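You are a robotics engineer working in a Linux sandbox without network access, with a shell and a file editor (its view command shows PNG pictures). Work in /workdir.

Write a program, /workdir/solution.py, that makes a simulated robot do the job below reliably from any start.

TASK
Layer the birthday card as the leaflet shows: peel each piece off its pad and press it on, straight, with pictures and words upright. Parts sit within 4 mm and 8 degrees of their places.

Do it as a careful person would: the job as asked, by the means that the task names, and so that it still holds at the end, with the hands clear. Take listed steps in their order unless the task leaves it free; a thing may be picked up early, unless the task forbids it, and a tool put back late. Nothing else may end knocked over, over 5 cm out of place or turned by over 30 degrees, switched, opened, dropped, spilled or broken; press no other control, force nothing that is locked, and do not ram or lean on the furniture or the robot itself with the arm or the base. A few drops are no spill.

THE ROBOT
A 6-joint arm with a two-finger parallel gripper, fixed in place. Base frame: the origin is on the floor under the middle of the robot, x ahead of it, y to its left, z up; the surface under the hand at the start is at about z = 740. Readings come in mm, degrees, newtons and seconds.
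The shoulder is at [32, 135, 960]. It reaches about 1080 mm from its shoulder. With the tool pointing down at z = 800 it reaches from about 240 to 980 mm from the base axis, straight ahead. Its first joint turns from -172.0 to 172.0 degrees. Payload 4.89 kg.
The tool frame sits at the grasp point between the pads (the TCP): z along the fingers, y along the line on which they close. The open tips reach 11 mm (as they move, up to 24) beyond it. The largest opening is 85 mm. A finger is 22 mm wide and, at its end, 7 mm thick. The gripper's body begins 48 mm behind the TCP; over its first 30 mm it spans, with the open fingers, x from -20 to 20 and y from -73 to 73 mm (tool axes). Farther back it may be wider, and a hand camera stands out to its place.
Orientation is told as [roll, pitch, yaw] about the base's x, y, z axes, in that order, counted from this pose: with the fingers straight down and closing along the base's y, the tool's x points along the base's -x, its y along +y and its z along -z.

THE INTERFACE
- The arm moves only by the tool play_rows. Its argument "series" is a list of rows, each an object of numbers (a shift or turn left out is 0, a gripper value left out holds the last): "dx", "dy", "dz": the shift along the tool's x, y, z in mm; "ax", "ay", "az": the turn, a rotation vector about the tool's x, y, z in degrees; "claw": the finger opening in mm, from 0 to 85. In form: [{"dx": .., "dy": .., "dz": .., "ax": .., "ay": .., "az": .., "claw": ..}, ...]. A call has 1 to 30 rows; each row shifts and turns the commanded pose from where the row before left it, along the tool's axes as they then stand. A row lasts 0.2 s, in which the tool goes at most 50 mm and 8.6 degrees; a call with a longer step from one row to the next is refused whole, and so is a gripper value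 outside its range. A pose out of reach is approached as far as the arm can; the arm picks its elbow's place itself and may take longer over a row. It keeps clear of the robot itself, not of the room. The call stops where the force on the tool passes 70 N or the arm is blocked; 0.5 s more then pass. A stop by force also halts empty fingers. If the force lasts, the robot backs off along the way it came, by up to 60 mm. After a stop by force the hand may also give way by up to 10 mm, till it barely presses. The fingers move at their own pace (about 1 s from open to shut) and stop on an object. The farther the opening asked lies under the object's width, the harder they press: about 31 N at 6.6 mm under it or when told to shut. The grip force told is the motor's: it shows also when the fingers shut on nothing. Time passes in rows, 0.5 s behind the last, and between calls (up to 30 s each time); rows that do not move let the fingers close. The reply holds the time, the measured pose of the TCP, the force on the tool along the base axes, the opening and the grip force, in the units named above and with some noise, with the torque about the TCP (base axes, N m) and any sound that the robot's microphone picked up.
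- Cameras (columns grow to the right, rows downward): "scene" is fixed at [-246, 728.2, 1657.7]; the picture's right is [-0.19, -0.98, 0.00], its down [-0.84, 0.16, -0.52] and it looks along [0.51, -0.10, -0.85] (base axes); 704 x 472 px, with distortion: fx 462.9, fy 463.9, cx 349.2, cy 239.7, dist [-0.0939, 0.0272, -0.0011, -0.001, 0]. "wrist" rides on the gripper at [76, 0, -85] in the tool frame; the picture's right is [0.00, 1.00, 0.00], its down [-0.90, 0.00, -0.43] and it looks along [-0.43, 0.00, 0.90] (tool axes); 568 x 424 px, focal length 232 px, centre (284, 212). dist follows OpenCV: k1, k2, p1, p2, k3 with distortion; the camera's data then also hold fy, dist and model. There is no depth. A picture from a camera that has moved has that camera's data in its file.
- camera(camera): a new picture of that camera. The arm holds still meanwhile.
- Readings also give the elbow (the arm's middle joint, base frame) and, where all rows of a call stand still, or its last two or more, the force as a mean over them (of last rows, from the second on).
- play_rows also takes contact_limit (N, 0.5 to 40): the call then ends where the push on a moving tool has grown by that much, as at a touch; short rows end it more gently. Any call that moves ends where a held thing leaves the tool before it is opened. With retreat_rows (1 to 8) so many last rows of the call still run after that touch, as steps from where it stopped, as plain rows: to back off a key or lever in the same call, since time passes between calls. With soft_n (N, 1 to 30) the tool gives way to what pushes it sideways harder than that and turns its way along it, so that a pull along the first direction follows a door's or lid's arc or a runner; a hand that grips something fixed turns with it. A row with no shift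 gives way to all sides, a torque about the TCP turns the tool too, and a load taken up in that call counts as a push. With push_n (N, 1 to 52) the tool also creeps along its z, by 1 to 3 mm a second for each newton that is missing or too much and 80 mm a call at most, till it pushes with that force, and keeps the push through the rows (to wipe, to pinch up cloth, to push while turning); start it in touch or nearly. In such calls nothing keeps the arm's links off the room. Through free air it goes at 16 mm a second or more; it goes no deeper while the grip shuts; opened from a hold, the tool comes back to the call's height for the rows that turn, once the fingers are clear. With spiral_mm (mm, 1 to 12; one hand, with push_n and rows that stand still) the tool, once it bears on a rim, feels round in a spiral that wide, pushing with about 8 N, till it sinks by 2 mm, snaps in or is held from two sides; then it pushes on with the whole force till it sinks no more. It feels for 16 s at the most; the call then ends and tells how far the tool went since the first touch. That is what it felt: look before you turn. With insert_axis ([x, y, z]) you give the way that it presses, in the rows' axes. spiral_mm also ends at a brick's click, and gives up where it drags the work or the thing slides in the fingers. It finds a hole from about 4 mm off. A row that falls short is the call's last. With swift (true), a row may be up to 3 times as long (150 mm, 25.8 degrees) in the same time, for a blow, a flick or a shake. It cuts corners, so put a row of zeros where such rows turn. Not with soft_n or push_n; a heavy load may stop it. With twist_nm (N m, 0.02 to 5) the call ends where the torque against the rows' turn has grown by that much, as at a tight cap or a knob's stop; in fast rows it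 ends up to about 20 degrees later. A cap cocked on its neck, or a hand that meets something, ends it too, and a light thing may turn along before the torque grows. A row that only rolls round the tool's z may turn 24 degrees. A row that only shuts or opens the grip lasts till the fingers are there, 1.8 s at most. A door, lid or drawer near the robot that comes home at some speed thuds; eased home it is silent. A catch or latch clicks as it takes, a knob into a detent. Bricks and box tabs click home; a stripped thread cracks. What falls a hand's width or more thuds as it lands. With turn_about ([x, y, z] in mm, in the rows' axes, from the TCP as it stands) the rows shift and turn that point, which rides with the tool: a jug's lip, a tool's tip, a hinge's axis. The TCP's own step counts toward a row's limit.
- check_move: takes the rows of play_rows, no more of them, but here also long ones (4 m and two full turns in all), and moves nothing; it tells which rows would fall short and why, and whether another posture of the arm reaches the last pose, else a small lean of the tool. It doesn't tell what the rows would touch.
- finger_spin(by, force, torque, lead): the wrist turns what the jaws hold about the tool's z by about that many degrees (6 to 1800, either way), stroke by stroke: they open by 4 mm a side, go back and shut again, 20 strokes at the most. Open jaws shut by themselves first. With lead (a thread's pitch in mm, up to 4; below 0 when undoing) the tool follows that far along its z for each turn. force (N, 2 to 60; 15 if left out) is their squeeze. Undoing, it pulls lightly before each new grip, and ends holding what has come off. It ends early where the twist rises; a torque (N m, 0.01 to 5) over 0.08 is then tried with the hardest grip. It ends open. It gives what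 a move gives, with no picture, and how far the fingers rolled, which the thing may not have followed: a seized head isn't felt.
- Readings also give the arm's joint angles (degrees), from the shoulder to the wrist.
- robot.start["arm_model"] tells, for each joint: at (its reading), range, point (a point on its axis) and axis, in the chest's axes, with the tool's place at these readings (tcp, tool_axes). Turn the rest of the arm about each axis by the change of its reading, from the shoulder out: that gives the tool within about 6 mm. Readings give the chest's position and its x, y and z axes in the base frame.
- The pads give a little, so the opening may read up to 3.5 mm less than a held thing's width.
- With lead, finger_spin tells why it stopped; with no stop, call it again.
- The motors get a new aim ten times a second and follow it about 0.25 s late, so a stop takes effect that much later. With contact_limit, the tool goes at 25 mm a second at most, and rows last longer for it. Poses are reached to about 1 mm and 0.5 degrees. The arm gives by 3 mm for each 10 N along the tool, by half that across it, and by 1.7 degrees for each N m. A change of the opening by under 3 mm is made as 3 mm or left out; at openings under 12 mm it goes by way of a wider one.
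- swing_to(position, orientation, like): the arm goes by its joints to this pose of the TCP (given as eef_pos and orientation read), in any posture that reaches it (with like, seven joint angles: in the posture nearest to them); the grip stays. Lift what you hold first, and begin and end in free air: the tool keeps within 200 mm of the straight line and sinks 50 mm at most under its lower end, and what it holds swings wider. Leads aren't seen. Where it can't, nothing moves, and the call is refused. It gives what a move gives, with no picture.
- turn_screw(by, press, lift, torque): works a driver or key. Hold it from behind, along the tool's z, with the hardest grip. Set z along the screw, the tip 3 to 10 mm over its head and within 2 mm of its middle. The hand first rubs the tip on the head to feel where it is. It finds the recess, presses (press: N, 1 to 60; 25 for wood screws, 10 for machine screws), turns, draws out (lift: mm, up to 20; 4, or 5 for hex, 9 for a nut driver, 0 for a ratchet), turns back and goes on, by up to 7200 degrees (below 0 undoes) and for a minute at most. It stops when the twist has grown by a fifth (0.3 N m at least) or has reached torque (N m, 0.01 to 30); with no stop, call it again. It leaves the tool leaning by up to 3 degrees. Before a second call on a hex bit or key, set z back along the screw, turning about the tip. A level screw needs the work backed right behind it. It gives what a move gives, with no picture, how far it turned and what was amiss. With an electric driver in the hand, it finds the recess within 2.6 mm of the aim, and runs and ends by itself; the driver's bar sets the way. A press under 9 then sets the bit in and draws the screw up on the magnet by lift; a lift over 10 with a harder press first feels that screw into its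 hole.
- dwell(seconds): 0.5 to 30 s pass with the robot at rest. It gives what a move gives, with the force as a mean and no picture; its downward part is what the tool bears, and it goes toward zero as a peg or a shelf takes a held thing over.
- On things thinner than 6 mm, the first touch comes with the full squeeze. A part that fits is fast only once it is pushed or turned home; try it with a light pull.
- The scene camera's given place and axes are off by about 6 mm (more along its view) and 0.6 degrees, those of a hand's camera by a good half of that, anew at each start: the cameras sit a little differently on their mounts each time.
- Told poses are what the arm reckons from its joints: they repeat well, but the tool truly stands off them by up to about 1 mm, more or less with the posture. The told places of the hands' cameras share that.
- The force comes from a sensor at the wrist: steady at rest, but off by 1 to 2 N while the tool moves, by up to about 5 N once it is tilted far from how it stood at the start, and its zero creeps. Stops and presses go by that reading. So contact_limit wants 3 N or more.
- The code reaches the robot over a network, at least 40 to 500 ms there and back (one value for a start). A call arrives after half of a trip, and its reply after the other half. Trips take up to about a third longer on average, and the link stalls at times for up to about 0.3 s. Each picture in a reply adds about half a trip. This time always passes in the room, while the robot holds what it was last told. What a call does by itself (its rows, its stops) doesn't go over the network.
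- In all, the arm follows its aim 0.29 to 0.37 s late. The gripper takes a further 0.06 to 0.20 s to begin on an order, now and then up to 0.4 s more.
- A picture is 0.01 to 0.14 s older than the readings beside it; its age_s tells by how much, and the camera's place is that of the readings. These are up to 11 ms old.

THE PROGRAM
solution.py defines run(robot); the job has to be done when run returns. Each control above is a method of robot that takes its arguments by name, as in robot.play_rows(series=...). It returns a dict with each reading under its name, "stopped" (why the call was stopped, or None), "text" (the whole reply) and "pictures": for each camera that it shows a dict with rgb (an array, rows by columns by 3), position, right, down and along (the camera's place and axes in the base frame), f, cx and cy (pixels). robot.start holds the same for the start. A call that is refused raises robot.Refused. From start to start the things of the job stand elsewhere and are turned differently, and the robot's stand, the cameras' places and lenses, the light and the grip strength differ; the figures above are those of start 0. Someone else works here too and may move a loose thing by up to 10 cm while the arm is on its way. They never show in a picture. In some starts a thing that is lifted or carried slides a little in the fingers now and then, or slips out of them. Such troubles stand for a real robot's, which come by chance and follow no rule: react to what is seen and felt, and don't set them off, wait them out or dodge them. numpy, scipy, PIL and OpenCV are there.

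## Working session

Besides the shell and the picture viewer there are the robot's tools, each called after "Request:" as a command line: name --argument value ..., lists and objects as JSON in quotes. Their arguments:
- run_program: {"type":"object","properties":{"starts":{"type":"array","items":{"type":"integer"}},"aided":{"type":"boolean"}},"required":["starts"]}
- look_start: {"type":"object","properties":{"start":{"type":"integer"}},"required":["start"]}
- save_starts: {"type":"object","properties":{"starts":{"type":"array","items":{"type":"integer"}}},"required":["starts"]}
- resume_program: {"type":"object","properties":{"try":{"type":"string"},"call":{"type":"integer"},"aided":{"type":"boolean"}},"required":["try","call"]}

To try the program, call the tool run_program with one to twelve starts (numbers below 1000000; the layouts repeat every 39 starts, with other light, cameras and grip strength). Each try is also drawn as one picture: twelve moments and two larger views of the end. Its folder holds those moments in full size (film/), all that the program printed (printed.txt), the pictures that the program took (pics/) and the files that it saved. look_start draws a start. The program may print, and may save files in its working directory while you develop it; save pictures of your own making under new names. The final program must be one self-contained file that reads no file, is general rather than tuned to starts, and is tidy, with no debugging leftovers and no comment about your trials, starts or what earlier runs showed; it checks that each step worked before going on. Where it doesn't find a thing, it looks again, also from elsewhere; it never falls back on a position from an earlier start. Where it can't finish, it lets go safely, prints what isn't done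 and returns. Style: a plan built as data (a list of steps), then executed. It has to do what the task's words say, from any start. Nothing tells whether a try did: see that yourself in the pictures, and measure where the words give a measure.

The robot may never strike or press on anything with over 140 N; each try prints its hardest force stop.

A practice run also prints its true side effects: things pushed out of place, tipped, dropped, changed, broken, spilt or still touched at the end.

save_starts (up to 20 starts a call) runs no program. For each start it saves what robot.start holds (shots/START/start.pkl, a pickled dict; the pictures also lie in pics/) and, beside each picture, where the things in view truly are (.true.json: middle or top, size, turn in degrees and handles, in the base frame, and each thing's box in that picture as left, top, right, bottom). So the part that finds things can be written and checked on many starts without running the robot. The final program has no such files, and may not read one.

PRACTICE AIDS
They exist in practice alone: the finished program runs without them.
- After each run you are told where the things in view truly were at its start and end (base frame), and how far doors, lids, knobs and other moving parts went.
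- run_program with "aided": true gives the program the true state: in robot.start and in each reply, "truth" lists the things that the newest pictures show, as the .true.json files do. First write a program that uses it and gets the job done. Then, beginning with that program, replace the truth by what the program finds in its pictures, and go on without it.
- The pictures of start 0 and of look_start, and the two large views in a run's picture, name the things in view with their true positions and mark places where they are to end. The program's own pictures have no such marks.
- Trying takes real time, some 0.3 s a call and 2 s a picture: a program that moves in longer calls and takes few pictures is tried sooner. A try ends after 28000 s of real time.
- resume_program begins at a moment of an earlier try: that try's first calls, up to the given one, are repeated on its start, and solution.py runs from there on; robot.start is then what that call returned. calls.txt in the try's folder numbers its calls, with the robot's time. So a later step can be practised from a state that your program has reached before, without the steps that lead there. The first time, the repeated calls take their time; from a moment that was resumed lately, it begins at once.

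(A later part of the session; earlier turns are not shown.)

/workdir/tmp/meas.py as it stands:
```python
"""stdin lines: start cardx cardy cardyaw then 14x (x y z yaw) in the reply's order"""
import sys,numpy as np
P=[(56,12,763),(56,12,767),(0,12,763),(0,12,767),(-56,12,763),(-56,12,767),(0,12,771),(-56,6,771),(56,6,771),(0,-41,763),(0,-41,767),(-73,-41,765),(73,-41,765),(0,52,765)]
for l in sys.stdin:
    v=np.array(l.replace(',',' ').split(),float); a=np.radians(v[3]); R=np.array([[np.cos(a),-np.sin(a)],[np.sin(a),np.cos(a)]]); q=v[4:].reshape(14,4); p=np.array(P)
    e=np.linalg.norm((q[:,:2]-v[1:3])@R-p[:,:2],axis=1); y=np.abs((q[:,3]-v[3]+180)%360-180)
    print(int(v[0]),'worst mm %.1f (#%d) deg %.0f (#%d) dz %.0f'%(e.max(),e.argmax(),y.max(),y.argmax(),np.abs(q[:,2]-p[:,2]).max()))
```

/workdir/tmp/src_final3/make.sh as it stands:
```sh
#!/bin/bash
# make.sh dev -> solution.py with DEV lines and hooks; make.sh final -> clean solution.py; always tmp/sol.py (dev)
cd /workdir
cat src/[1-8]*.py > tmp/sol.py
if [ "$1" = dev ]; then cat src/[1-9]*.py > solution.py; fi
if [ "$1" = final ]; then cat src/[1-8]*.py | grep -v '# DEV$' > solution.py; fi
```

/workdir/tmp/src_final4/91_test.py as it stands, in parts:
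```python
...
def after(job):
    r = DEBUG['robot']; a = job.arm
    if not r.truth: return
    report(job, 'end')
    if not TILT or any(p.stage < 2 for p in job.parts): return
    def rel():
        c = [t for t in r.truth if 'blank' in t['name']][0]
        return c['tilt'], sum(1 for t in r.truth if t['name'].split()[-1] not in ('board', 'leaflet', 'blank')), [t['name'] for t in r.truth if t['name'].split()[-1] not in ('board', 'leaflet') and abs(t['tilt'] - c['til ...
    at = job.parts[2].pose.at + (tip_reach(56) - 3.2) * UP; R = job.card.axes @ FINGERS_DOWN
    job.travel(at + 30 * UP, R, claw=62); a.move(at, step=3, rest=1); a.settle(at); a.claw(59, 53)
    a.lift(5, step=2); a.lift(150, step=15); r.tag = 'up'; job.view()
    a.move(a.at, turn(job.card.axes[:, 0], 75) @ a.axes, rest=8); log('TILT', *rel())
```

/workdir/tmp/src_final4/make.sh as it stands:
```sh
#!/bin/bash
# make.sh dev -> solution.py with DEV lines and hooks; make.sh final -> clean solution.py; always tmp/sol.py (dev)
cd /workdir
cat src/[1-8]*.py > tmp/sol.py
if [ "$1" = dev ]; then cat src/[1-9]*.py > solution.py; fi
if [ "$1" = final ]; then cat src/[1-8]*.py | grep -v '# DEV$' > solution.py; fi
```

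```bash
cd /workdir && python3 tmp/meas.py <<'E' | tee -a tmp/final4_results.txt
3024 575 281 -90 586 224 763 -90 587 224 767 -91 588 280 763 -90 587 281 767 -91 586 338 763 -90 587 336 767 -90 587 280 771 -90 581 337 771 -92 580 225 771 -90 534 281 763 -90 534 281 767 -90 534 354 765 -91 533 208 765 -91 627 280 765 -90
3025 244 641 -45 292 608 763 -45 291 610 767 -46 252 648 763 -45 251 648 767 -45 212 688 763 -45 213 687 767 -45 251 649 771 -46 208 685 771 -46 288 604 771 -45 215 611 763 -45 214 611 767 -45 163 663 765 -45 265 560 765 -46 281 678 765 -45
3026 574 230 -90 587 174 763 -91 587 174 767 -91 587 230 763 -90 588 229 767 -90 587 286 763 -90 587 286 767 -90 588 230 771 -90 581 285 771 -91 582 174 771 -90 534 230 763 -90 534 231 767 -90 534 303 765 -90 535 157 765 -91 625 230 765 -90
3028 350 604 -45 398 573 763 -45 399 572 767 -45 358 611 763 -45 358 613 767 -45 318 652 763 -45 319 652 767 -45 358 612 771 -46 315 648 771 -45 393 568 771 -45 320 575 763 -45 322 574 767 -45 269 625 765 -46 373 522 765 -46 387 641 765 -45
3030 209 676 -45 257 644 763 -45 257 644 767 -45 216 684 763 -45 217 684 767 -45 177 723 763 -45 177 724 767 -45 217 684 771 -45 173 720 771 -45 252 640 771 -45 179 646 763 -45 179 646 767 -45 129 697 765 -46 232 594 765 -45 245 713 765 -45
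3032 209 676 -45 257 645 763 -46 257 645 767 -46 218 684 763 -45 216 685 767 -45 178 725 763 -45 178 724 767 -45 217 684 771 -45 173 720 771 -45 252 641 771 -45 180 646 763 -45 180 647 767 -45 128 698 765 -47 232 595 765 -46 246 712 765 -46
E
```

```text
3024 worst mm 1.4 (#0) deg 2 (#7) dz 0
3025 worst mm 2.1 (#3) deg 1 (#1) dz 0
3026 worst mm 2.2 (#3) deg 1 (#0) dz 0
3028 worst mm 1.7 (#11) deg 1 (#6) dz 0
3030 worst mm 1.7 (#11) deg 1 (#11) dz 0
3032 worst mm 1.6 (#3) deg 2 (#11) dz 0
```

Request:
run_program --starts '[3033,3034,3035,3037,3039,3040,3041]'

```text
start 3033: the program ran to its end; ended at 700 s after 419 calls; force stops 0; side effects: none; picture: runs/089_start3033/film.png
truly, at the start (base frame, mm): floral mat middle [560.0, 355.0, 766.0], turned -90.0 degrees; dandelion tile middle [660.0, 355.0, 766.0], turned -90.0 degrees; floral mat middle [560.0, 437.0, 766.0], turned -90.0 degrees; dandelion tile middle [660.0, 437.0, 766.0], turned -90.0 degrees; floral mat middle [560.0, 519.0, 766.0], turned -90.0 degrees; dandelion tile middle [660.0, 519.0, 766.0], turned -90.0 degrees; mug topper middle [660.0, -75.0, 766.0], turned -90.0 degrees; purple butterfly topper middle [660.0, 5.0, 766.0], turned -90.0 degrees; yellow butterfly topper middle [660.0, -155.0, 766.0], turned -90.0 degrees; champagne foil strip middle [720.0, 255.0, 766.0], turned -90.0 degrees; sentiment strip middle [720.0, 105.0, 766.0], turned -90.0 degrees; paper rose middle [560.0, 5.0, 769.0], turned -90.0 degrees; paper rose middle [560.0, -55.0, 769.0], turned -90.0 degrees; resin bow middle [560.0, -135.0, 768.0], turned -90.0 degrees; penciled card blank middle [575.0, 180.0, 760.0], turned -90.0 degrees; card making board middle [630.0, 180.0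, 752.0], turned -90.0 degrees
truly, at the end (base frame, mm): floral mat middle [587.0, 124.0, 763.0], turned -90.0 degrees; dandelion tile middle [587.0, 125.0, 767.0], turned -90.0 degrees; floral mat middle [586.0, 180.0, 763.0], turned -90.0 degrees; dandelion tile middle [586.0, 180.0, 767.0], turned -90.0 degrees; floral mat middle [586.0, 236.0, 763.0], turned -90.0 degrees; dandelion tile middle [586.0, 235.0, 767.0], turned -90.0 degrees; mug topper middle [586.0, 180.0, 771.0], turned -91.0 degrees; purple butterfly topper middle [581.0, 236.0, 771.0], turned -88.0 degrees; yellow butterfly topper middle [580.0, 123.0, 771.0], turned -90.0 degrees; champagne foil strip middle [533.0, 181.0, 763.0], turned -90.0 degrees; sentiment strip middle [533.0, 181.0, 767.0], turned -90.0 degrees; paper rose middle [533.0, 253.0, 765.0], turned -91.0 degrees; paper rose middle [533.0, 106.0, 765.0], turned -91.0 degrees; resin bow middle [626.0, 180.0, 765.0], turned -90.0 degrees; penciled card blank middle [574.0, 180.0, 760.0], turned -90.0 degrees; card making board middle [630.0, 180.0, 752.0], turned -90.0 degrees
The card is finished.

start 3034: the program ran to its end; ended at 614 s after 413 calls; force stops 0; side effects: none; picture: runs/089_start3034/film.png
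truly, at the start (base frame, mm): floral mat middle [560.0, 505.0, 766.0], turned -90.0 degrees; dandelion tile middle [660.0, 505.0, 766.0], turned -90.0 degrees; floral mat middle [560.0, 587.0, 766.0], turned -90.0 degrees; dandelion tile middle [660.0, 587.0, 766.0], turned -90.0 degrees; floral mat middle [560.0, 669.0, 766.0], turned -90.0 degrees; dandelion tile middle [660.0, 669.0, 766.0], turned -90.0 degrees; mug topper middle [660.0, 75.0, 766.0], turned -90.0 degrees; purple butterfly topper middle [660.0, 155.0, 766.0], turned -90.0 degrees; yellow butterfly topper middle [660.0, -5.0, 766.0], turned -90.0 degrees; champagne foil strip middle [720.0, 405.0, 766.0], turned -90.0 degrees; sentiment strip middle [720.0, 255.0, 766.0], turned -90.0 degrees; paper rose middle [560.0, 155.0, 769.0], turned -90.0 degrees; paper rose middle [560.0, 95.0, 769.0], turned -90.0 degrees; resin bow middle [560.0, 15.0, 768.0], turned -90.0 degrees; penciled card blank middle [575.0, 330.0, 760.0], turned -90.0 degrees
truly, at the end (base frame, mm): floral mat middle [587.0, 274.0, 763.0], turned -90.0 degrees; dandelion tile middle [586.0, 275.0, 767.0], turned -90.0 degrees; floral mat middle [586.0, 331.0, 763.0], turned -90.0 degrees; dandelion tile middle [587.0, 331.0, 767.0], turned -90.0 degrees; floral mat middle [586.0, 386.0, 763.0], turned -90.0 degrees; dandelion tile middle [586.0, 386.0, 767.0], turned -90.0 degrees; mug topper middle [587.0, 331.0, 771.0], turned -91.0 degrees; purple butterfly topper middle [580.0, 387.0, 771.0], turned -90.0 degrees; yellow butterfly topper middle [581.0, 275.0, 771.0], turned -90.0 degrees; champagne foil strip middle [535.0, 330.0, 763.0], turned -90.0 degrees; sentiment strip middle [534.0, 331.0, 767.0], turned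 -90.0 degrees; paper rose middle [533.0, 404.0, 765.0], turned -91.0 degrees; paper rose middle [534.0, 257.0, 765.0], turned -91.0 degrees; resin bow middle [627.0, 331.0, 765.0], turned -90.0 degrees; penciled card blank middle [575.0, 330.0, 760.0], turned -90.0 degrees; card making board middle [630.0, 330.0, 752.0], turned -90.0 degrees
The card is finished.

start 3035: the program ran to its end; ended at 744 s after 459 calls; force stops 0; side effects: none; picture: runs/089_start3035/film.png
truly, at the start (base frame, mm): floral mat middle [145.0, 788.0, 766.0], turned -45.0 degrees; dandelion tile middle [216.0, 859.0, 766.0], turned -45.0 degrees; floral mat middle [87.0, 846.0, 766.0], turned -45.0 degrees; dandelion tile middle [158.0, 917.0, 766.0], turned -45.0 degrees; floral mat middle [29.0, 904.0, 766.0], turned -45.0 degrees; dandelion tile middle [100.0, 975.0, 766.0], turned -45.0 degrees; mug topper middle [519.0, 555.0, 766.0], turned -45.0 degrees; purple butterfly topper middle [463.0, 612.0, 766.0], turned -45.0 degrees; yellow butterfly topper middle [576.0, 499.0, 766.0], turned -45.0 degrees; champagne foil strip middle [329.0, 831.0, 766.0], turned -45.0 degrees; sentiment strip middle [435.0, 725.0, 766.0], turned -45.0 degrees; paper rose middle [392.0, 541.0, 769.0], turned -45.0 degrees; paper rose middle [435.0, 499.0, 769.0], turned -45.0 degrees; resin bow middle [491.0, 442.0, 768.0], turned -45.0 degrees; penciled card blank middle [279.0, 675.0, 760.0], turned -45.0 degrees; card making board middle [318.0, 714.0, 752.0], turned -45.0 degrees
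truly, at the end (base frame, mm): floral mat middle [327.0, 645.0, 763.0], turned -45.0 degrees; dandelion tile middle [326.0, 644.0, 767.0], turned -45.0 degrees; floral mat middle [288.0, 684.0, 763.0], turned -45.0 degrees; dandelion tile middle [287.0, 684.0, 767.0], turned -45.0 degrees; floral mat middle [248.0, 723.0, 763.0], turned -45.0 degrees; dandelion tile middle [248.0, 724.0, 767.0], turned -45.0 degrees; mug topper middle [287.0, 685.0, 771.0], turned -46.0 degrees; purple butterfly topper middle [244.0, 720.0, 771.0], turned -45.0 degrees; yellow butterfly topper middle [324.0, 641.0, 771.0], turned -45.0 degrees; champagne foil strip middle [250.0, 647.0, 763.0], turned -45.0 degrees; sentiment strip middle [250.0, 647.0, 767.0], turned -45.0 degrees; paper rose middle [198.0, 698.0, 765.0], turned -47.0 degrees; paper rose middle [301.0, 595.0, 765.0], turned -46.0 degrees; resin bow middle [316.0, 713.0, 765.0], turned -45.0 degrees; penciled card blank middle [279.0, 676.0, 760.0], turned -45.0 degrees; card making board middle [318.0, 714.0, 752.0], turned -45.0 degrees
carry failed on the floral mat for (-56, 12): it slipped out of the fingers
The card is finished.

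start 3037: the program ran to its end; ended at 578 s after 414 calls; force stops 0; side effects: none; picture: runs/089_start3037/film.png
truly, at the start (base frame, mm): floral mat middle [110.0, 753.0, 766.0], turned -45.0 degrees; dandelion tile middle [180.0, 824.0, 766.0], turned -45.0 degrees; floral mat middle [52.0, 811.0, 766.0], turned -45.0 degrees; dandelion tile middle [122.0, 882.0, 766.0], turned -45.0 degrees; floral mat middle [-6.0, 869.0, 766.0], turned -45.0 degrees; dandelion tile middle [64.0, 940.0, 766.0], turned -45.0 degrees; mug topper middle [484.0, 520.0, 766.0], turned -45.0 degrees; purple butterfly topper middle [428.0, 576.0, 766.0], turned -45.0 degrees; yellow butterfly topper middle [541.0, 463.0, 766.0], turned -45.0 degrees; champagne foil strip middle [293.0, 795.0, 766.0], turned -45.0 degrees; sentiment strip middle [400.0, 689.0, 766.0], turned -45.0 degrees; paper rose middle [357.0, 506.0, 769.0], turned -45.0 degrees; paper rose middle [400.0, 463.0, 769.0], turned -45.0 degrees; resin bow middle [456.0, 407.0, 768.0], turned -45.0 degrees; penciled card blank middle [244.0, 640.0, 760.0], turned -45.0 degrees; card making board middle [283.0, 679.0, 752.0], turned -45.0 degrees
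truly, at the end (base frame, mm): floral mat middle [292.0, 609.0, 763.0], turned -45.0 degrees; dandelion tile middle [292.0, 609.0, 767.0], turned -45.0 degrees; floral mat middle [252.0, 648.0, 763.0], turned -45.0 degrees; dandelion tile middle [252.0, 649.0, 767.0], turned -44.0 degrees; floral mat middle [212.0, 687.0, 763.0], turned -45.0 degrees; dandelion tile middle [213.0, 688.0, 767.0], turned -44.0 degrees; mug topper middle [252.0, 649.0, 771.0], turned -46.0 degrees; purple butterfly topper middle [209.0, 684.0, 771.0], turned -44.0 degrees; yellow butterfly topper middle [288.0, 606.0, 771.0], turned -45.0 degrees; champagne foil strip middle [216.0, 611.0, 763.0], turned -45.0 degrees; sentiment strip middle [215.0, 611.0, 767.0], turned -45.0 degrees; paper rose middle [164.0, 662.0, 765.0], turned -46.0 degrees; paper rose middle [266.0, 559.0, 765.0], turned -46.0 degrees; resin bow middle [281.0, 677.0, 765.0], turned -45.0 degrees; penciled card blank middle [244.0, 640.0, 760.0], turned -45.0 degrees; card making board middle [283.0, 679.0, 752.0], turned -45.0 degrees
The card is finished.

start 3039: the program ran to its end; ended at 658 s after 409 calls; force stops 0; side effects: none; picture: runs/089_start3039/film.png
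truly, at the start (base frame, mm): floral mat middle [180.0, 682.0, 766.0], turned -45.0 degrees; dandelion tile middle [251.0, 753.0, 766.0], turned -45.0 degrees; floral mat middle [122.0, 740.0, 766.0], turned -45.0 degrees; dandelion tile middle [193.0, 811.0, 766.0], turned -45.0 degrees; floral mat middle [64.0, 798.0, 766.0], turned -45.0 degrees; dandelion tile middle [135.0, 869.0, 766.0], turned -45.0 degrees; mug topper middle [555.0, 449.0, 766.0], turned -45.0 degrees; purple butterfly topper middle [499.0, 506.0, 766.0], turned -45.0 degrees; yellow butterfly topper middle [612.0, 392.0, 766.0], turned -45.0 degrees; champagne foil strip middle [364.0, 725.0, 766.0], turned -45.0 degrees; sentiment strip middle [470.0, 619.0, 766.0], turned -45.0 degrees; paper rose middle [428.0, 435.0, 769.0], turned -45.0 degrees; paper rose middle [470.0, 392.0, 769.0], turned -45.0 degrees; resin bow middle [527.0, 336.0, 768.0], turned -45.0 degrees
truly, at the end (base frame, mm): floral mat middle [364.0, 539.0, 763.0], turned -45.0 degrees; dandelion tile middle [363.0, 539.0, 767.0], turned -45.0 degrees; floral mat middle [324.0, 578.0, 763.0], turned -45.0 degrees; dandelion tile middle [324.0, 577.0, 767.0], turned -45.0 degrees; floral mat middle [285.0, 618.0, 763.0], turned -45.0 degrees; dandelion tile middle [284.0, 619.0, 767.0], turned -45.0 degrees; mug topper middle [324.0, 579.0, 771.0], turned -46.0 degrees; purple butterfly topper middle [280.0, 614.0, 771.0], turned -45.0 degrees; yellow butterfly topper middle [359.0, 534.0, 771.0], turned -45.0 degrees; champagne foil strip middle [286.0, 541.0, 763.0], turned -44.0 degrees; sentiment strip middle [287.0, 541.0, 767.0], turned -45.0 degrees; paper rose middle [235.0, 593.0, 765.0], turned -46.0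 degrees; paper rose middle [338.0, 489.0, 765.0], turned -46.0 degrees; resin bow middle [352.0, 607.0, 765.0], turned -45.0 degrees; penciled card blank middle [315.0, 570.0, 760.0], turned -45.0 degrees; card making board middle [354.0, 608.0, 752.0], turned -45.0 degrees
The card is finished.

start 3040: the program ran to its end; ended at 586 s after 410 calls; force stops 0; side effects: none; picture: runs/089_start3040/film.png
truly, at the start (base frame, mm): floral mat middle [560.0, 505.0, 766.0], turned -90.0 degrees; dandelion tile middle [660.0, 505.0, 766.0], turned -90.0 degrees; floral mat middle [560.0, 587.0, 766.0], turned -90.0 degrees; dandelion tile middle [660.0, 587.0, 766.0], turned -90.0 degrees; floral mat middle [560.0, 669.0, 766.0], turned -90.0 degrees; dandelion tile middle [660.0, 669.0, 766.0], turned -90.0 degrees; mug topper middle [660.0, 75.0, 766.0], turned -90.0 degrees; purple butterfly topper middle [660.0, 155.0, 766.0], turned -90.0 degrees; yellow butterfly topper middle [660.0, -5.0, 766.0], turned -90.0 degrees; champagne foil strip middle [720.0, 405.0, 766.0], turned -90.0 degrees; sentiment strip middle [720.0, 255.0, 766.0], turned -90.0 degrees; paper rose middle [560.0, 155.0, 769.0], turned -90.0 degrees; paper rose middle [560.0, 95.0, 769.0], turned -90.0 degrees; resin bow middle [560.0, 15.0, 768.0], turned -90.0 degrees; penciled card blank middle [575.0, 330.0, 760.0], turned -90.0 degrees; card making board middle [630.0, 330.0, 752.0], turned -90.0 degrees
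truly, at the end (base frame, mm): floral mat middle [588.0, 274.0, 763.0], turned -90.0 degrees; dandelion tile middle [588.0, 275.0, 767.0], turned -91.0 degrees; floral mat middle [588.0, 329.0, 763.0], turned -90.0 degrees; dandelion tile middle [588.0, 330.0, 767.0], turned -90.0 degrees; floral mat middle [588.0, 386.0, 763.0], turned -90.0 degrees; dandelion tile middle [588.0, 387.0, 767.0], turned -90.0 degrees; mug topper middle [588.0, 331.0, 771.0], turned -91.0 degrees; purple butterfly topper middle [581.0, 387.0, 771.0], turned -90.0 degrees; yellow butterfly topper middle [582.0, 274.0, 771.0], turned -91.0 degrees; champagne foil strip middle [535.0, 330.0, 763.0], turned -90.0 degrees; sentiment strip middle [535.0, 331.0, 767.0], turned -90.0 degrees; paper rose middle [535.0, 403.0, 765.0], turned -91.0 degrees; paper rose middle [535.0, 256.0, 765.0], turned -93.0 degrees; resin bow middle [627.0, 330.0, 765.0], turned -90.0 degrees; penciled card blank middle [575.0, 330.0, 760.0], turned -90.0 degrees; card making board middle [630.0, 330.0, 752.0], turned -90.0 degrees
The card is finished.

start 3041: the program ran to its end; ended at 629 s after 422 calls; force stops 0; side effects: none; picture: runs/089_start3041/film.png
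truly, at the start (base frame, mm): floral mat middle [145.0, 788.0, 766.0], turned -45.0 degrees; dandelion tile middle [216.0, 859.0, 766.0], turned -45.0 degrees; floral mat middle [87.0, 846.0, 766.0], turned -45.0 degrees; dandelion tile middle [158.0, 917.0, 766.0], turned -45.0 degrees; floral mat middle [29.0, 904.0, 766.0], turned -45.0 degrees; dandelion tile middle [100.0, 975.0, 766.0], turned -45.0 degrees; mug topper middle [519.0, 555.0, 766.0], turned -45.0 degrees; purple butterfly topper middle [463.0, 612.0, 766.0], turned -45.0 degrees; yellow butterfly topper middle [576.0, 499.0, 766.0], turned -45.0 degrees; champagne foil strip middle [329.0, 831.0, 766.0], turned -45.0 degrees; sentiment strip middle [435.0, 725.0, 766.0], turned -45.0 degrees; paper rose middle [392.0, 541.0, 769.0], turned -45.0 degrees; paper rose middle [435.0, 499.0, 769.0], turned -45.0 degrees; resin bow middle [491.0, 442.0, 768.0], turned -45.0 degrees; penciled card blank middle [279.0, 675.0, 760.0], turned -45.0 degrees; card making board middle [318.0, 714.0, 752.0], turned -45.0 degrees
truly, at the end (base frame, mm): floral mat middle [328.0, 645.0, 763.0], turned -45.0 degrees; dandelion tile middle [326.0, 644.0, 767.0], turned -46.0 degrees; floral mat middle [288.0, 684.0, 763.0], turned -45.0 degrees; dandelion tile middle [288.0, 684.0, 767.0], turned -45.0 degrees; floral mat middle [248.0, 724.0, 763.0], turned -45.0 degrees; dandelion tile middle [248.0, 723.0, 767.0], turned -45.0 degrees; mug topper middle [287.0, 684.0, 771.0], turned -46.0 degrees; purple butterfly topper middle [243.0, 720.0, 771.0], turned -45.0 degrees; yellow butterfly topper middle [323.0, 640.0, 771.0], turned -45.0 degrees; champagne foil strip middle [250.0, 647.0, 763.0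], turned -45.0 degrees; sentiment strip middle [250.0, 645.0, 767.0], turned -45.0 degrees; paper rose middle [199.0, 697.0, 765.0], turned -45.0 degrees; paper rose middle [302.0, 595.0, 765.0], turned -45.0 degrees; resin bow middle [316.0, 713.0, 765.0], turned -46.0 degrees; penciled card blank middle [279.0, 675.0, 760.0], turned -45.0 degrees; card making board middle [318.0, 714.0, 752.0], turned -45.0 degrees
The card is finished.
```

```bash
cd /workdir && python3 tmp/meas.py <<'E' | tee -a tmp/final4_results.txt
3033 574 180 -90 587 124 763 -90 587 125 767 -90 586 180 763 -90 586 180 767 -90 586 236 763 -90 586 235 767 -90 586 180 771 -91 581 236 771 -88 580 123 771 -90 533 181 763 -90 533 181 767 -90 533 253 765 -91 533 106 765 -91 626 180 765 -90
3034 575 330 -90 587 274 763 -90 586 275 767 -90 586 331 763 -90 587 331 767 -90 586 386 763 -90 586 386 767 -90 587 331 771 -91 580 387 771 -90 581 275 771 -90 535 330 763 -90 534 331 767 -90 533 404 765 -91 534 257 765 -91 627 331 765 -90
3035 279 676 -45 327 645 763 -45 326 644 767 -45 288 684 763 -45 287 684 767 -45 248 723 763 -45 248 724 767 -45 287 685 771 -46 244 720 771 -45 324 641 771 -45 250 647 763 -45 250 647 767 -45 198 698 765 -47 301 595 765 -46 316 713 765 -45
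3037 244 640 -45 292 609 763 -45 292 609 767 -45 252 648 763 -45 252 649 767 -44 212 687 763 -45 213 688 767 -44 252 649 771 -46 209 684 771 -44 288 606 771 -45 216 611 763 -45 215 611 767 -45 164 662 765 -46 266 559 765 -46 281 677 765 -45
3039 315 570 -45 364 539 763 -45 363 539 767 -45 324 578 763 -45 324 577 767 -45 285 618 763 -45 284 619 767 -45 324 579 771 -46 280 614 771 -45 359 534 771 -45 286 541 763 -44 287 541 767 -45 235 593 765 -46 338 489 765 -46 352 607 765 -45
3040 575 330 -90 588 274 763 -90 588 275 767 -91 588 329 763 -90 588 330 767 -90 588 386 763 -90 588 387 767 -90 588 331 771 -91 581 387 771 -90 582 274 771 -91 535 330 763 -90 535 331 767 -90 535 403 765 -91 535 256 765 -93 627 330 765 -90
3041 279 675 -45 328 645 763 -45 326 644 767 -46 288 684 763 -45 288 684 767 -45 248 724 763 -45 248 723 767 -45 287 684 771 -46 243 720 771 -45 323 640 771 -45 250 647 763 -45 250 645 767 -45 199 697 765 -45 302 595 765 -45 316 713 765 -46
E
```

```text
3033 worst mm 1.4 (#1) deg 2 (#7) dz 0
3034 worst mm 1.4 (#1) deg 1 (#6) dz 0
3035 worst mm 1.4 (#1) deg 2 (#11) dz 0
3037 worst mm 1.4 (#4) deg 1 (#3) dz 0
3039 worst mm 1.6 (#3) deg 1 (#6) dz 0
3040 worst mm 1.4 (#5) deg 3 (#12) dz 0
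3041 worst mm 1.4 (#0) deg 1 (#1) dz 0
```

View /workdir/runs/089_start3035/film.png

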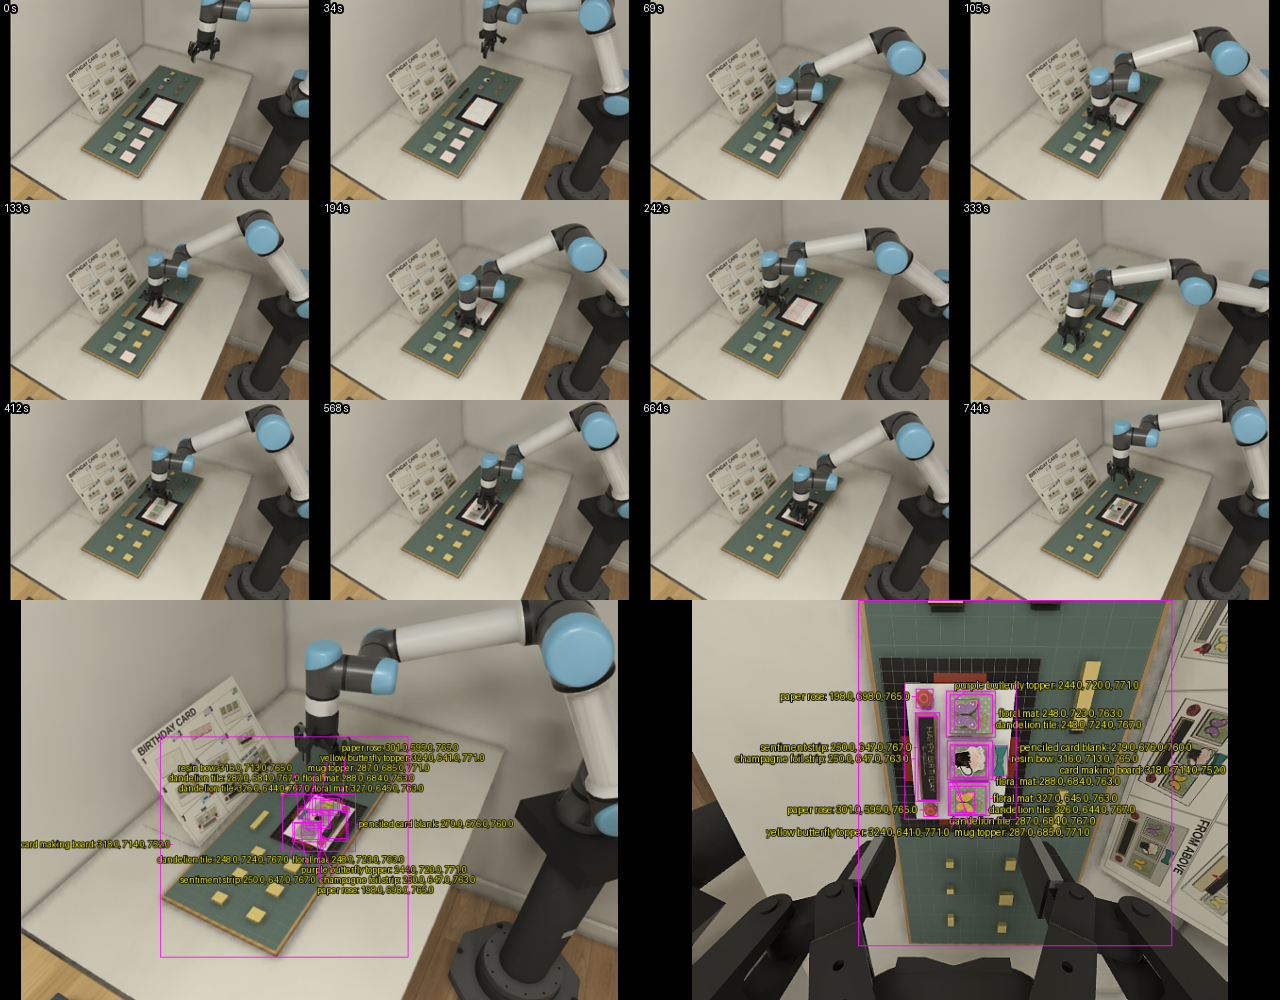

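```bash
cd /workdir && sed -i '1s/.*/TILT = True/; s/at = job.parts\[2\].pose.at/at = job.parts[0].pose.at/' src/91_test.py && src/make.sh dev
```

```text
(no output)
```

Request:
run_program --starts '[3033,3037,3040]' --aided true

```text
start 3033: the program ran to its end; ended at 738 s after 437 calls; force stops 0; side effects: bc card tipped; bc mat0 is still touched; picture: runs/090_start3033/film.png
truly, at the start (base frame, mm): floral mat middle [560.0, 355.0, 766.0], turned -90.0 degrees; dandelion tile middle [660.0, 355.0, 766.0], turned -90.0 degrees; floral mat middle [560.0, 437.0, 766.0], turned -90.0 degrees; dandelion tile middle [660.0, 437.0, 766.0], turned -90.0 degrees; floral mat middle [560.0, 519.0, 766.0], turned -90.0 degrees; dandelion tile middle [660.0, 519.0, 766.0], turned -90.0 degrees; mug topper middle [660.0, -75.0, 766.0], turned -90.0 degrees; purple butterfly topper middle [660.0, 5.0, 766.0], turned -90.0 degrees; yellow butterfly topper middle [660.0, -155.0, 766.0], turned -90.0 degrees; champagne foil strip middle [720.0, 255.0, 766.0], turned -90.0 degrees; sentiment strip middle [720.0, 105.0, 766.0], turned -90.0 degrees; paper rose middle [560.0, 5.0, 769.0], turned -90.0 degrees; paper rose middle [560.0, -55.0, 769.0], turned -90.0 degrees; resin bow middle [560.0, -135.0, 768.0], turned -90.0 degrees; penciled card blank middle [575.0, 180.0, 760.0], turned -90.0 degrees; card making board middle [630.0, 180.0, 752.0], turned -90.0 degrees
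truly, at the end (base frame, mm): floral mat middle [604.0, 123.0, 931.0], turned -90.0 degrees; dandelion tile middle [601.0, 123.0, 932.0], turned -90.0 degrees; floral mat middle [605.0, 179.0, 931.0], turned -90.0 degrees; dandelion tile middle [601.0, 180.0, 932.0], turned -90.0 degrees; floral mat middle [606.0, 236.0, 930.0], turned -90.0 degrees; dandelion tile middle [602.0, 236.0, 932.0], turned -91.0 degrees; mug topper middle [598.0, 181.0, 933.0], turned -91.0 degrees; purple butterfly topper middle [596.0, 236.0, 927.0], turned -90.0 degrees; yellow butterfly topper middle [595.0, 124.0, 928.0], turned -91.0 degrees; champagne foil strip middle [592.0, 179.0, 881.0], turned -91.0 degrees; sentiment strip middle [588.0, 180.0, 882.0], turned -91.0 degrees; paper rose middle [590.0, 253.0, 881.0], turned -91.0 degrees; paper rose middle [588.0, 105.0, 881.0], turned -91.0 degrees; resin bow middle [614.0, 179.0, 969.0], turned -91.0 degrees; penciled card blank middle [605.0, 180.0, 919.0], turned -91.0 degrees; card making board middle [630.0, 180.0, 752.0], turned -90.0 degrees
press_11 MOVED 2.1 0.59
carry failed on the rose for (73, -41): it slid in the fingers
The card is finished.
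end END worst [1.4 2.0] card tilt 0 []
up TILT 75 14 []

start 3037: the program ran to its end; ended at 614 s after 434 calls; force stops 0; side effects: bc mat0 is still touched; picture: runs/090_start3037/film.png
truly, at the start (base frame, mm): floral mat middle [110.0, 753.0, 766.0], turned -45.0 degrees; dandelion tile middle [180.0, 824.0, 766.0], turned -45.0 degrees; floral mat middle [52.0, 811.0, 766.0], turned -45.0 degrees; dandelion tile middle [122.0, 882.0, 766.0], turned -45.0 degrees; floral mat middle [-6.0, 869.0, 766.0], turned -45.0 degrees; dandelion tile middle [64.0, 940.0, 766.0], turned -45.0 degrees; mug topper middle [484.0, 520.0, 766.0], turned -45.0 degrees; purple butterfly topper middle [428.0, 576.0, 766.0], turned -45.0 degrees; yellow butterfly topper middle [541.0, 463.0, 766.0], turned -45.0 degrees; champagne foil strip middle [293.0, 795.0, 766.0], turned -45.0 degrees; sentiment strip middle [400.0, 689.0, 766.0], turned -45.0 degrees; paper rose middle [357.0, 506.0, 769.0], turned -45.0 degrees; paper rose middle [400.0, 463.0, 769.0], turned -45.0 degrees; resin bow middle [456.0, 407.0, 768.0], turned -45.0 degrees; penciled card blank middle [244.0, 640.0, 760.0], turned -45.0 degrees; card making board middle [283.0, 679.0, 752.0], turned -45.0 degrees
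truly, at the end (base frame, mm): floral mat middle [304.0, 620.0, 931.0], turned -45.0 degrees; dandelion tile middle [301.0, 618.0, 934.0], turned -45.0 degrees; floral mat middle [251.0, 649.0, 763.0], turned -45.0 degrees; dandelion tile middle [252.0, 648.0, 767.0], turned -45.0 degrees; floral mat middle [213.0, 688.0, 763.0], turned -45.0 degrees; dandelion tile middle [213.0, 687.0, 767.0], turned -45.0 degrees; mug topper middle [252.0, 649.0, 771.0], turned -46.0 degrees; yellow butterfly topper middle [297.0, 615.0, 928.0], turned -45.0 degrees; champagne foil strip middle [214.0, 611.0, 763.0], turned -45.0 degrees; sentiment strip middle [214.0, 611.0, 767.0], turned -45.0 degrees; paper rose middle [265.0, 559.0, 765.0], turned -46.0 degrees; resin bow middle [280.0, 676.0, 765.0], turned -45.0 degrees; penciled card blank middle [243.0, 640.0, 760.0], turned -45.0 degrees; card making board middle [283.0, 679.0, 752.0], turned -45.0 degrees; birthday card leaflet middle [515.0, 851.0, 873.0], turned -45.0 degrees
press_11 MOVED 2.1 0.60
The card is finished.
end END worst [1.7 2.0] card tilt 0 []
up TILT 0 14 [floral mat dandelion tile yellow butterfly topper]

start 3040: the program ran to its end; ended at 635 s after 436 calls; force stops 0; side effects: bc mat0 is still touched; picture: runs/090_start3040/film.png
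truly, at the start (base frame, mm): floral mat middle [560.0, 505.0, 766.0], turned -90.0 degrees; dandelion tile middle [660.0, 505.0, 766.0], turned -90.0 degrees; floral mat middle [560.0, 587.0, 766.0], turned -90.0 degrees; dandelion tile middle [660.0, 587.0, 766.0], turned -90.0 degrees; floral mat middle [560.0, 669.0, 766.0], turned -90.0 degrees; dandelion tile middle [660.0, 669.0, 766.0], turned -90.0 degrees; mug topper middle [660.0, 75.0, 766.0], turned -90.0 degrees; purple butterfly topper middle [660.0, 155.0, 766.0], turned -90.0 degrees; yellow butterfly topper middle [660.0, -5.0, 766.0], turned -90.0 degrees; champagne foil strip middle [720.0, 405.0, 766.0], turned -90.0 degrees; sentiment strip middle [720.0, 255.0, 766.0], turned -90.0 degrees; paper rose middle [560.0, 155.0, 769.0], turned -90.0 degrees; paper rose middle [560.0, 95.0, 769.0], turned -90.0 degrees; resin bow middle [560.0, 15.0, 768.0], turned -90.0 degrees; penciled card blank middle [575.0, 330.0, 760.0], turned -90.0 degrees; card making board middle [630.0, 330.0, 752.0], turned -90.0 degrees
truly, at the end (base frame, mm): floral mat middle [607.0, 274.0, 932.0], turned -90.0 degrees; dandelion tile middle [603.0, 276.0, 933.0], turned -90.0 degrees; floral mat middle [588.0, 331.0, 763.0], turned -90.0 degrees; dandelion tile middle [589.0, 331.0, 767.0], turned -90.0 degrees; floral mat middle [588.0, 387.0, 763.0], turned -90.0 degrees; dandelion tile middle [588.0, 386.0, 767.0], turned -90.0 degrees; mug topper middle [588.0, 331.0, 771.0], turned -91.0 degrees; purple butterfly topper middle [583.0, 386.0, 771.0], turned -91.0 degrees; yellow butterfly topper middle [597.0, 275.0, 929.0], turned -90.0 degrees; champagne foil strip middle [535.0, 330.0, 763.0],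 turned -90.0 degrees; sentiment strip middle [535.0, 330.0, 767.0], turned -90.0 degrees; paper rose middle [534.0, 404.0, 765.0], turned -90.0 degrees; paper rose middle [535.0, 257.0, 765.0], turned -90.0 degrees; resin bow middle [628.0, 332.0, 765.0], turned -90.0 degrees; penciled card blank middle [575.0, 331.0, 760.0], turned -90.0 degrees; card making board middle [630.0, 330.0, 752.0], turned -90.0 degrees
carry failed on the floral mat for (0, 12): it slipped out of the fingers
press_11 MOVED 2.1 0.60
The card is finished.
end END worst [1.4 2.0] card tilt 0 []
up TILT 0 14 [floral mat dandelion tile yellow butterfly topper]
```

```bash
cd /workdir && sed -i '1s/.*/TILT = False/' src/91_test.py && src/make.sh final && md5sum solution.py tmp/final4.py; grep -h "^TILT\|^END" runs/090_*/log.txt
```

```text
8c71cc70e6382fb3ea416f54f783e056  solution.py
8c71cc70e6382fb3ea416f54f783e056  tmp/final4.py
END worst [1.4 2.0] card tilt 0 []
TILT 75 14 []
END worst [1.7 2.0] card tilt 0 []
TILT 0 14 [floral mat dandelion tile yellow butterfly topper]
END worst [1.4 2.0] card tilt 0 []
TILT 0 14 [floral mat dandelion tile yellow butterfly topper]
```

```bash
cd /workdir; cat exp/mk.sh exp/e34*; for s in 3037 3040; do tail -14 runs/090_start$s/calls.txt | paste -s; done; for s in 3033 3037 3040; do sed -n '/release_11/,/locate_12/p' runs/090_start$s/log.txt | grep "pic" | cut -c1-110; done
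```

```text
#!/bin/bash
cd /workdir; cat src/[1-8]*.py exp/lab.py exp/$1.py > solution.py
def run(robot):
    L = Lab(robot); a = L.a; L.begin()
    L.look((0, 0)); L.over((0, 0), 60, yaw=90, claw=5)
    def curve(name, xy, half, z, way):
        p = L.where(name, xy)[0]
        W = lambda y, z: L.card.world([p[0], y, z + .5 + tip_reach(5)]); y = p[1] - way * (half + 11 + 3)
        L.go((W(y, 24), 20, 1), (W(y, z + 1.5), 5, 4)); f0 = L.F(); out = []
        for i in range(26):
            L.go((W(y + way * (1.5 + .35 * i), z + 1.5), 1, 3))
            out.append('%.1f:%.1f(%.0f,%.0f)' % (way * (L.tcp()[1] - y), -way * (L.F() - f0)[1], way * (L.where(name, xy)[0] - p)[1], way * L.where('blank', (0, 0))[0][1]))
        L.go((W(y, z + 1.5), 3, 0), (W(y, 24), 8, 1))
        P(name, xy, way, *out)
    curve('floral', (-56, 12), 28, 0, -1)
    curve('floral', (56, 12), 28, 0, -1)
421 588.8 s camera	422 590.7 s play_rows	423 594.0 s play_rows	424 594.1 s camera	425 597.5 s play_rows	426 600.6 s play_rows	427 601.6 s play_rows	428 602.8 s play_rows	429 604.0 s play_rows	430 605.4 s play_rows	431 606.7 s play_rows	432 609.6 s play_rows	433 609.7 s camera	434 614.0 s play_rows
423 610.6 s camera	424 612.4 s play_rows	425 615.7 s play_rows	426 615.8 s camera	427 619.1 s play_rows	428 622.2 s play_rows	429 623.3 s play_rows	430 624.4 s play_rows	431 625.5 s play_rows	432 626.6 s play_rows	433 627.9 s play_rows	434 630.9 s play_rows	435 630.9 s camera	436 635.3 s play_rows
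laid pic 66 0.83 vs place [0.50 -2.0 0.00] 0.00 vs truth [0.23 -0.69 0.76] -0.11 tilt 0
pressed pic 67 0.59 vs place [-1.2 -1.9 0.00] -1.5 vs truth [-1.8 -0.19 0.76] -1.5 tilt 0
pressed pic 68 0.57 vs place [-0.86 -1.6 0.00] -1.5 vs truth [-1.8 0.31 0.76] -1.5 tilt 0
check pic 69 0.75 vs place [0.50 -1.5 0.00] 0.00 vs truth [-0.28 0.17 0.76] 0.03 tilt 0
laid pic 66 0.87 vs place [0.00 -1.5 0.00] 1.4 vs truth [-0.05 -0.70 0.76] 0.54 tilt 0
pressed pic 67 0.60 vs place [-2.0 -1.3 0.00] -0.06 vs truth [-2.1 -0.25 0.76] -0.87 tilt 0
pressed pic 68 0.58 vs place [-1.6 -0.79 0.00] -0.00 vs truth [-1.6 0.25 0.76] -0.87 tilt 0
check pic 69 0.78 vs place [-0.50 -1.0 0.00] 1.4 vs truth [-0.68 0.02 0.76] 0.55 tilt 0
laid pic 70 0.86 vs place [-0.50 -1.0 0.00] 0.00 vs truth [0.06 0.11 1.5] -0.31 tilt 0
pressed pic 71 0.60 vs place [-1.9 0.02 0.00] -1.6 vs truth [-1.4 1.6 1.5] -1.7 tilt 0
pressed pic 72 0.55 vs place [-1.7 -0.39 0.00] -1.6 vs truth [-1.4 1.1 1.5] -1.7 tilt 0
check pic 73 0.73 vs place [-0.50 -0.50 0.00] -1.4 vs truth [-0.41 0.72 1.5] -1.5 tilt 0
```

```bash
cd /workdir && md5sum solution.py tmp/final4.py && cat exp/mk.sh && ls exp && cat exp/e34*
```

```text
8c71cc70e6382fb3ea416f54f783e056  solution.py
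8c71cc70e6382fb3ea416f54f783e056  tmp/final4.py
#!/bin/bash
cd /workdir; cat src/[1-8]*.py exp/lab.py exp/$1.py > solution.py
e1.py
e10.py
e11.py
e12.py
e13.py
e14.py
e15.py
e16.py
e17.py
e18.py
e19.py
e2.py
e20.py
e21.py
e3.py
e30.py
e31.py
e32.py
e33.py
e34.py
e4.py
e5.py
e6.py
e7.py
e8.py
e9.py
lab.py
mk.sh
def run(robot):
    L = Lab(robot); a = L.a; L.begin()
    L.look((0, 0)); L.over((0, 0), 60, yaw=90, claw=5)
    def curve(name, xy, half, z, way):
        p = L.where(name, xy)[0]
        W = lambda y, z: L.card.world([p[0], y, z + .5 + tip_reach(5)]); y = p[1] - way * (half + 11 + 3)
        L.go((W(y, 24), 20, 1), (W(y, z + 1.5), 5, 4)); f0 = L.F(); out = []
        for i in range(26):
            L.go((W(y + way * (1.5 + .35 * i), z + 1.5), 1, 3))
            out.append('%.1f:%.1f(%.0f,%.0f)' % (way * (L.tcp()[1] - y), -way * (L.F() - f0)[1], way * (L.where(name, xy)[0] - p)[1], way * L.where('blank', (0, 0))[0][1]))
        L.go((W(y, z + 1.5), 3, 0), (W(y, 24), 8, 1))
        P(name, xy, way, *out)
    curve('floral', (-56, 12), 28, 0, -1)
    curve('floral', (56, 12), 28, 0, -1)
```

```bash
cd /workdir && ls && cat tmp/final4_results.txt | head -60 && ls -d */090* 2>/dev/null; wc solution.py
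```

```text
exp
pics
runs
shots
solution.py
src
start0
tmp
3024 worst mm 1.4 (#0) deg 2 (#7) dz 0
3025 worst mm 2.1 (#3) deg 1 (#1) dz 0
3026 worst mm 2.2 (#3) deg 1 (#0) dz 0
3028 worst mm 1.7 (#11) deg 1 (#6) dz 0
3030 worst mm 1.7 (#11) deg 1 (#11) dz 0
3032 worst mm 1.6 (#3) deg 2 (#11) dz 0
3033 worst mm 1.4 (#1) deg 2 (#7) dz 0
3034 worst mm 1.4 (#1) deg 1 (#6) dz 0
3035 worst mm 1.4 (#1) deg 2 (#11) dz 0
3037 worst mm 1.4 (#4) deg 1 (#3) dz 0
3039 worst mm 1.6 (#3) deg 1 (#6) dz 0
3040 worst mm 1.4 (#5) deg 3 (#12) dz 0
3041 worst mm 1.4 (#0) deg 1 (#1) dz 0
runs/090_start3033
runs/090_start3037
runs/090_start3040
 1431  7912 65279 solution.py
```

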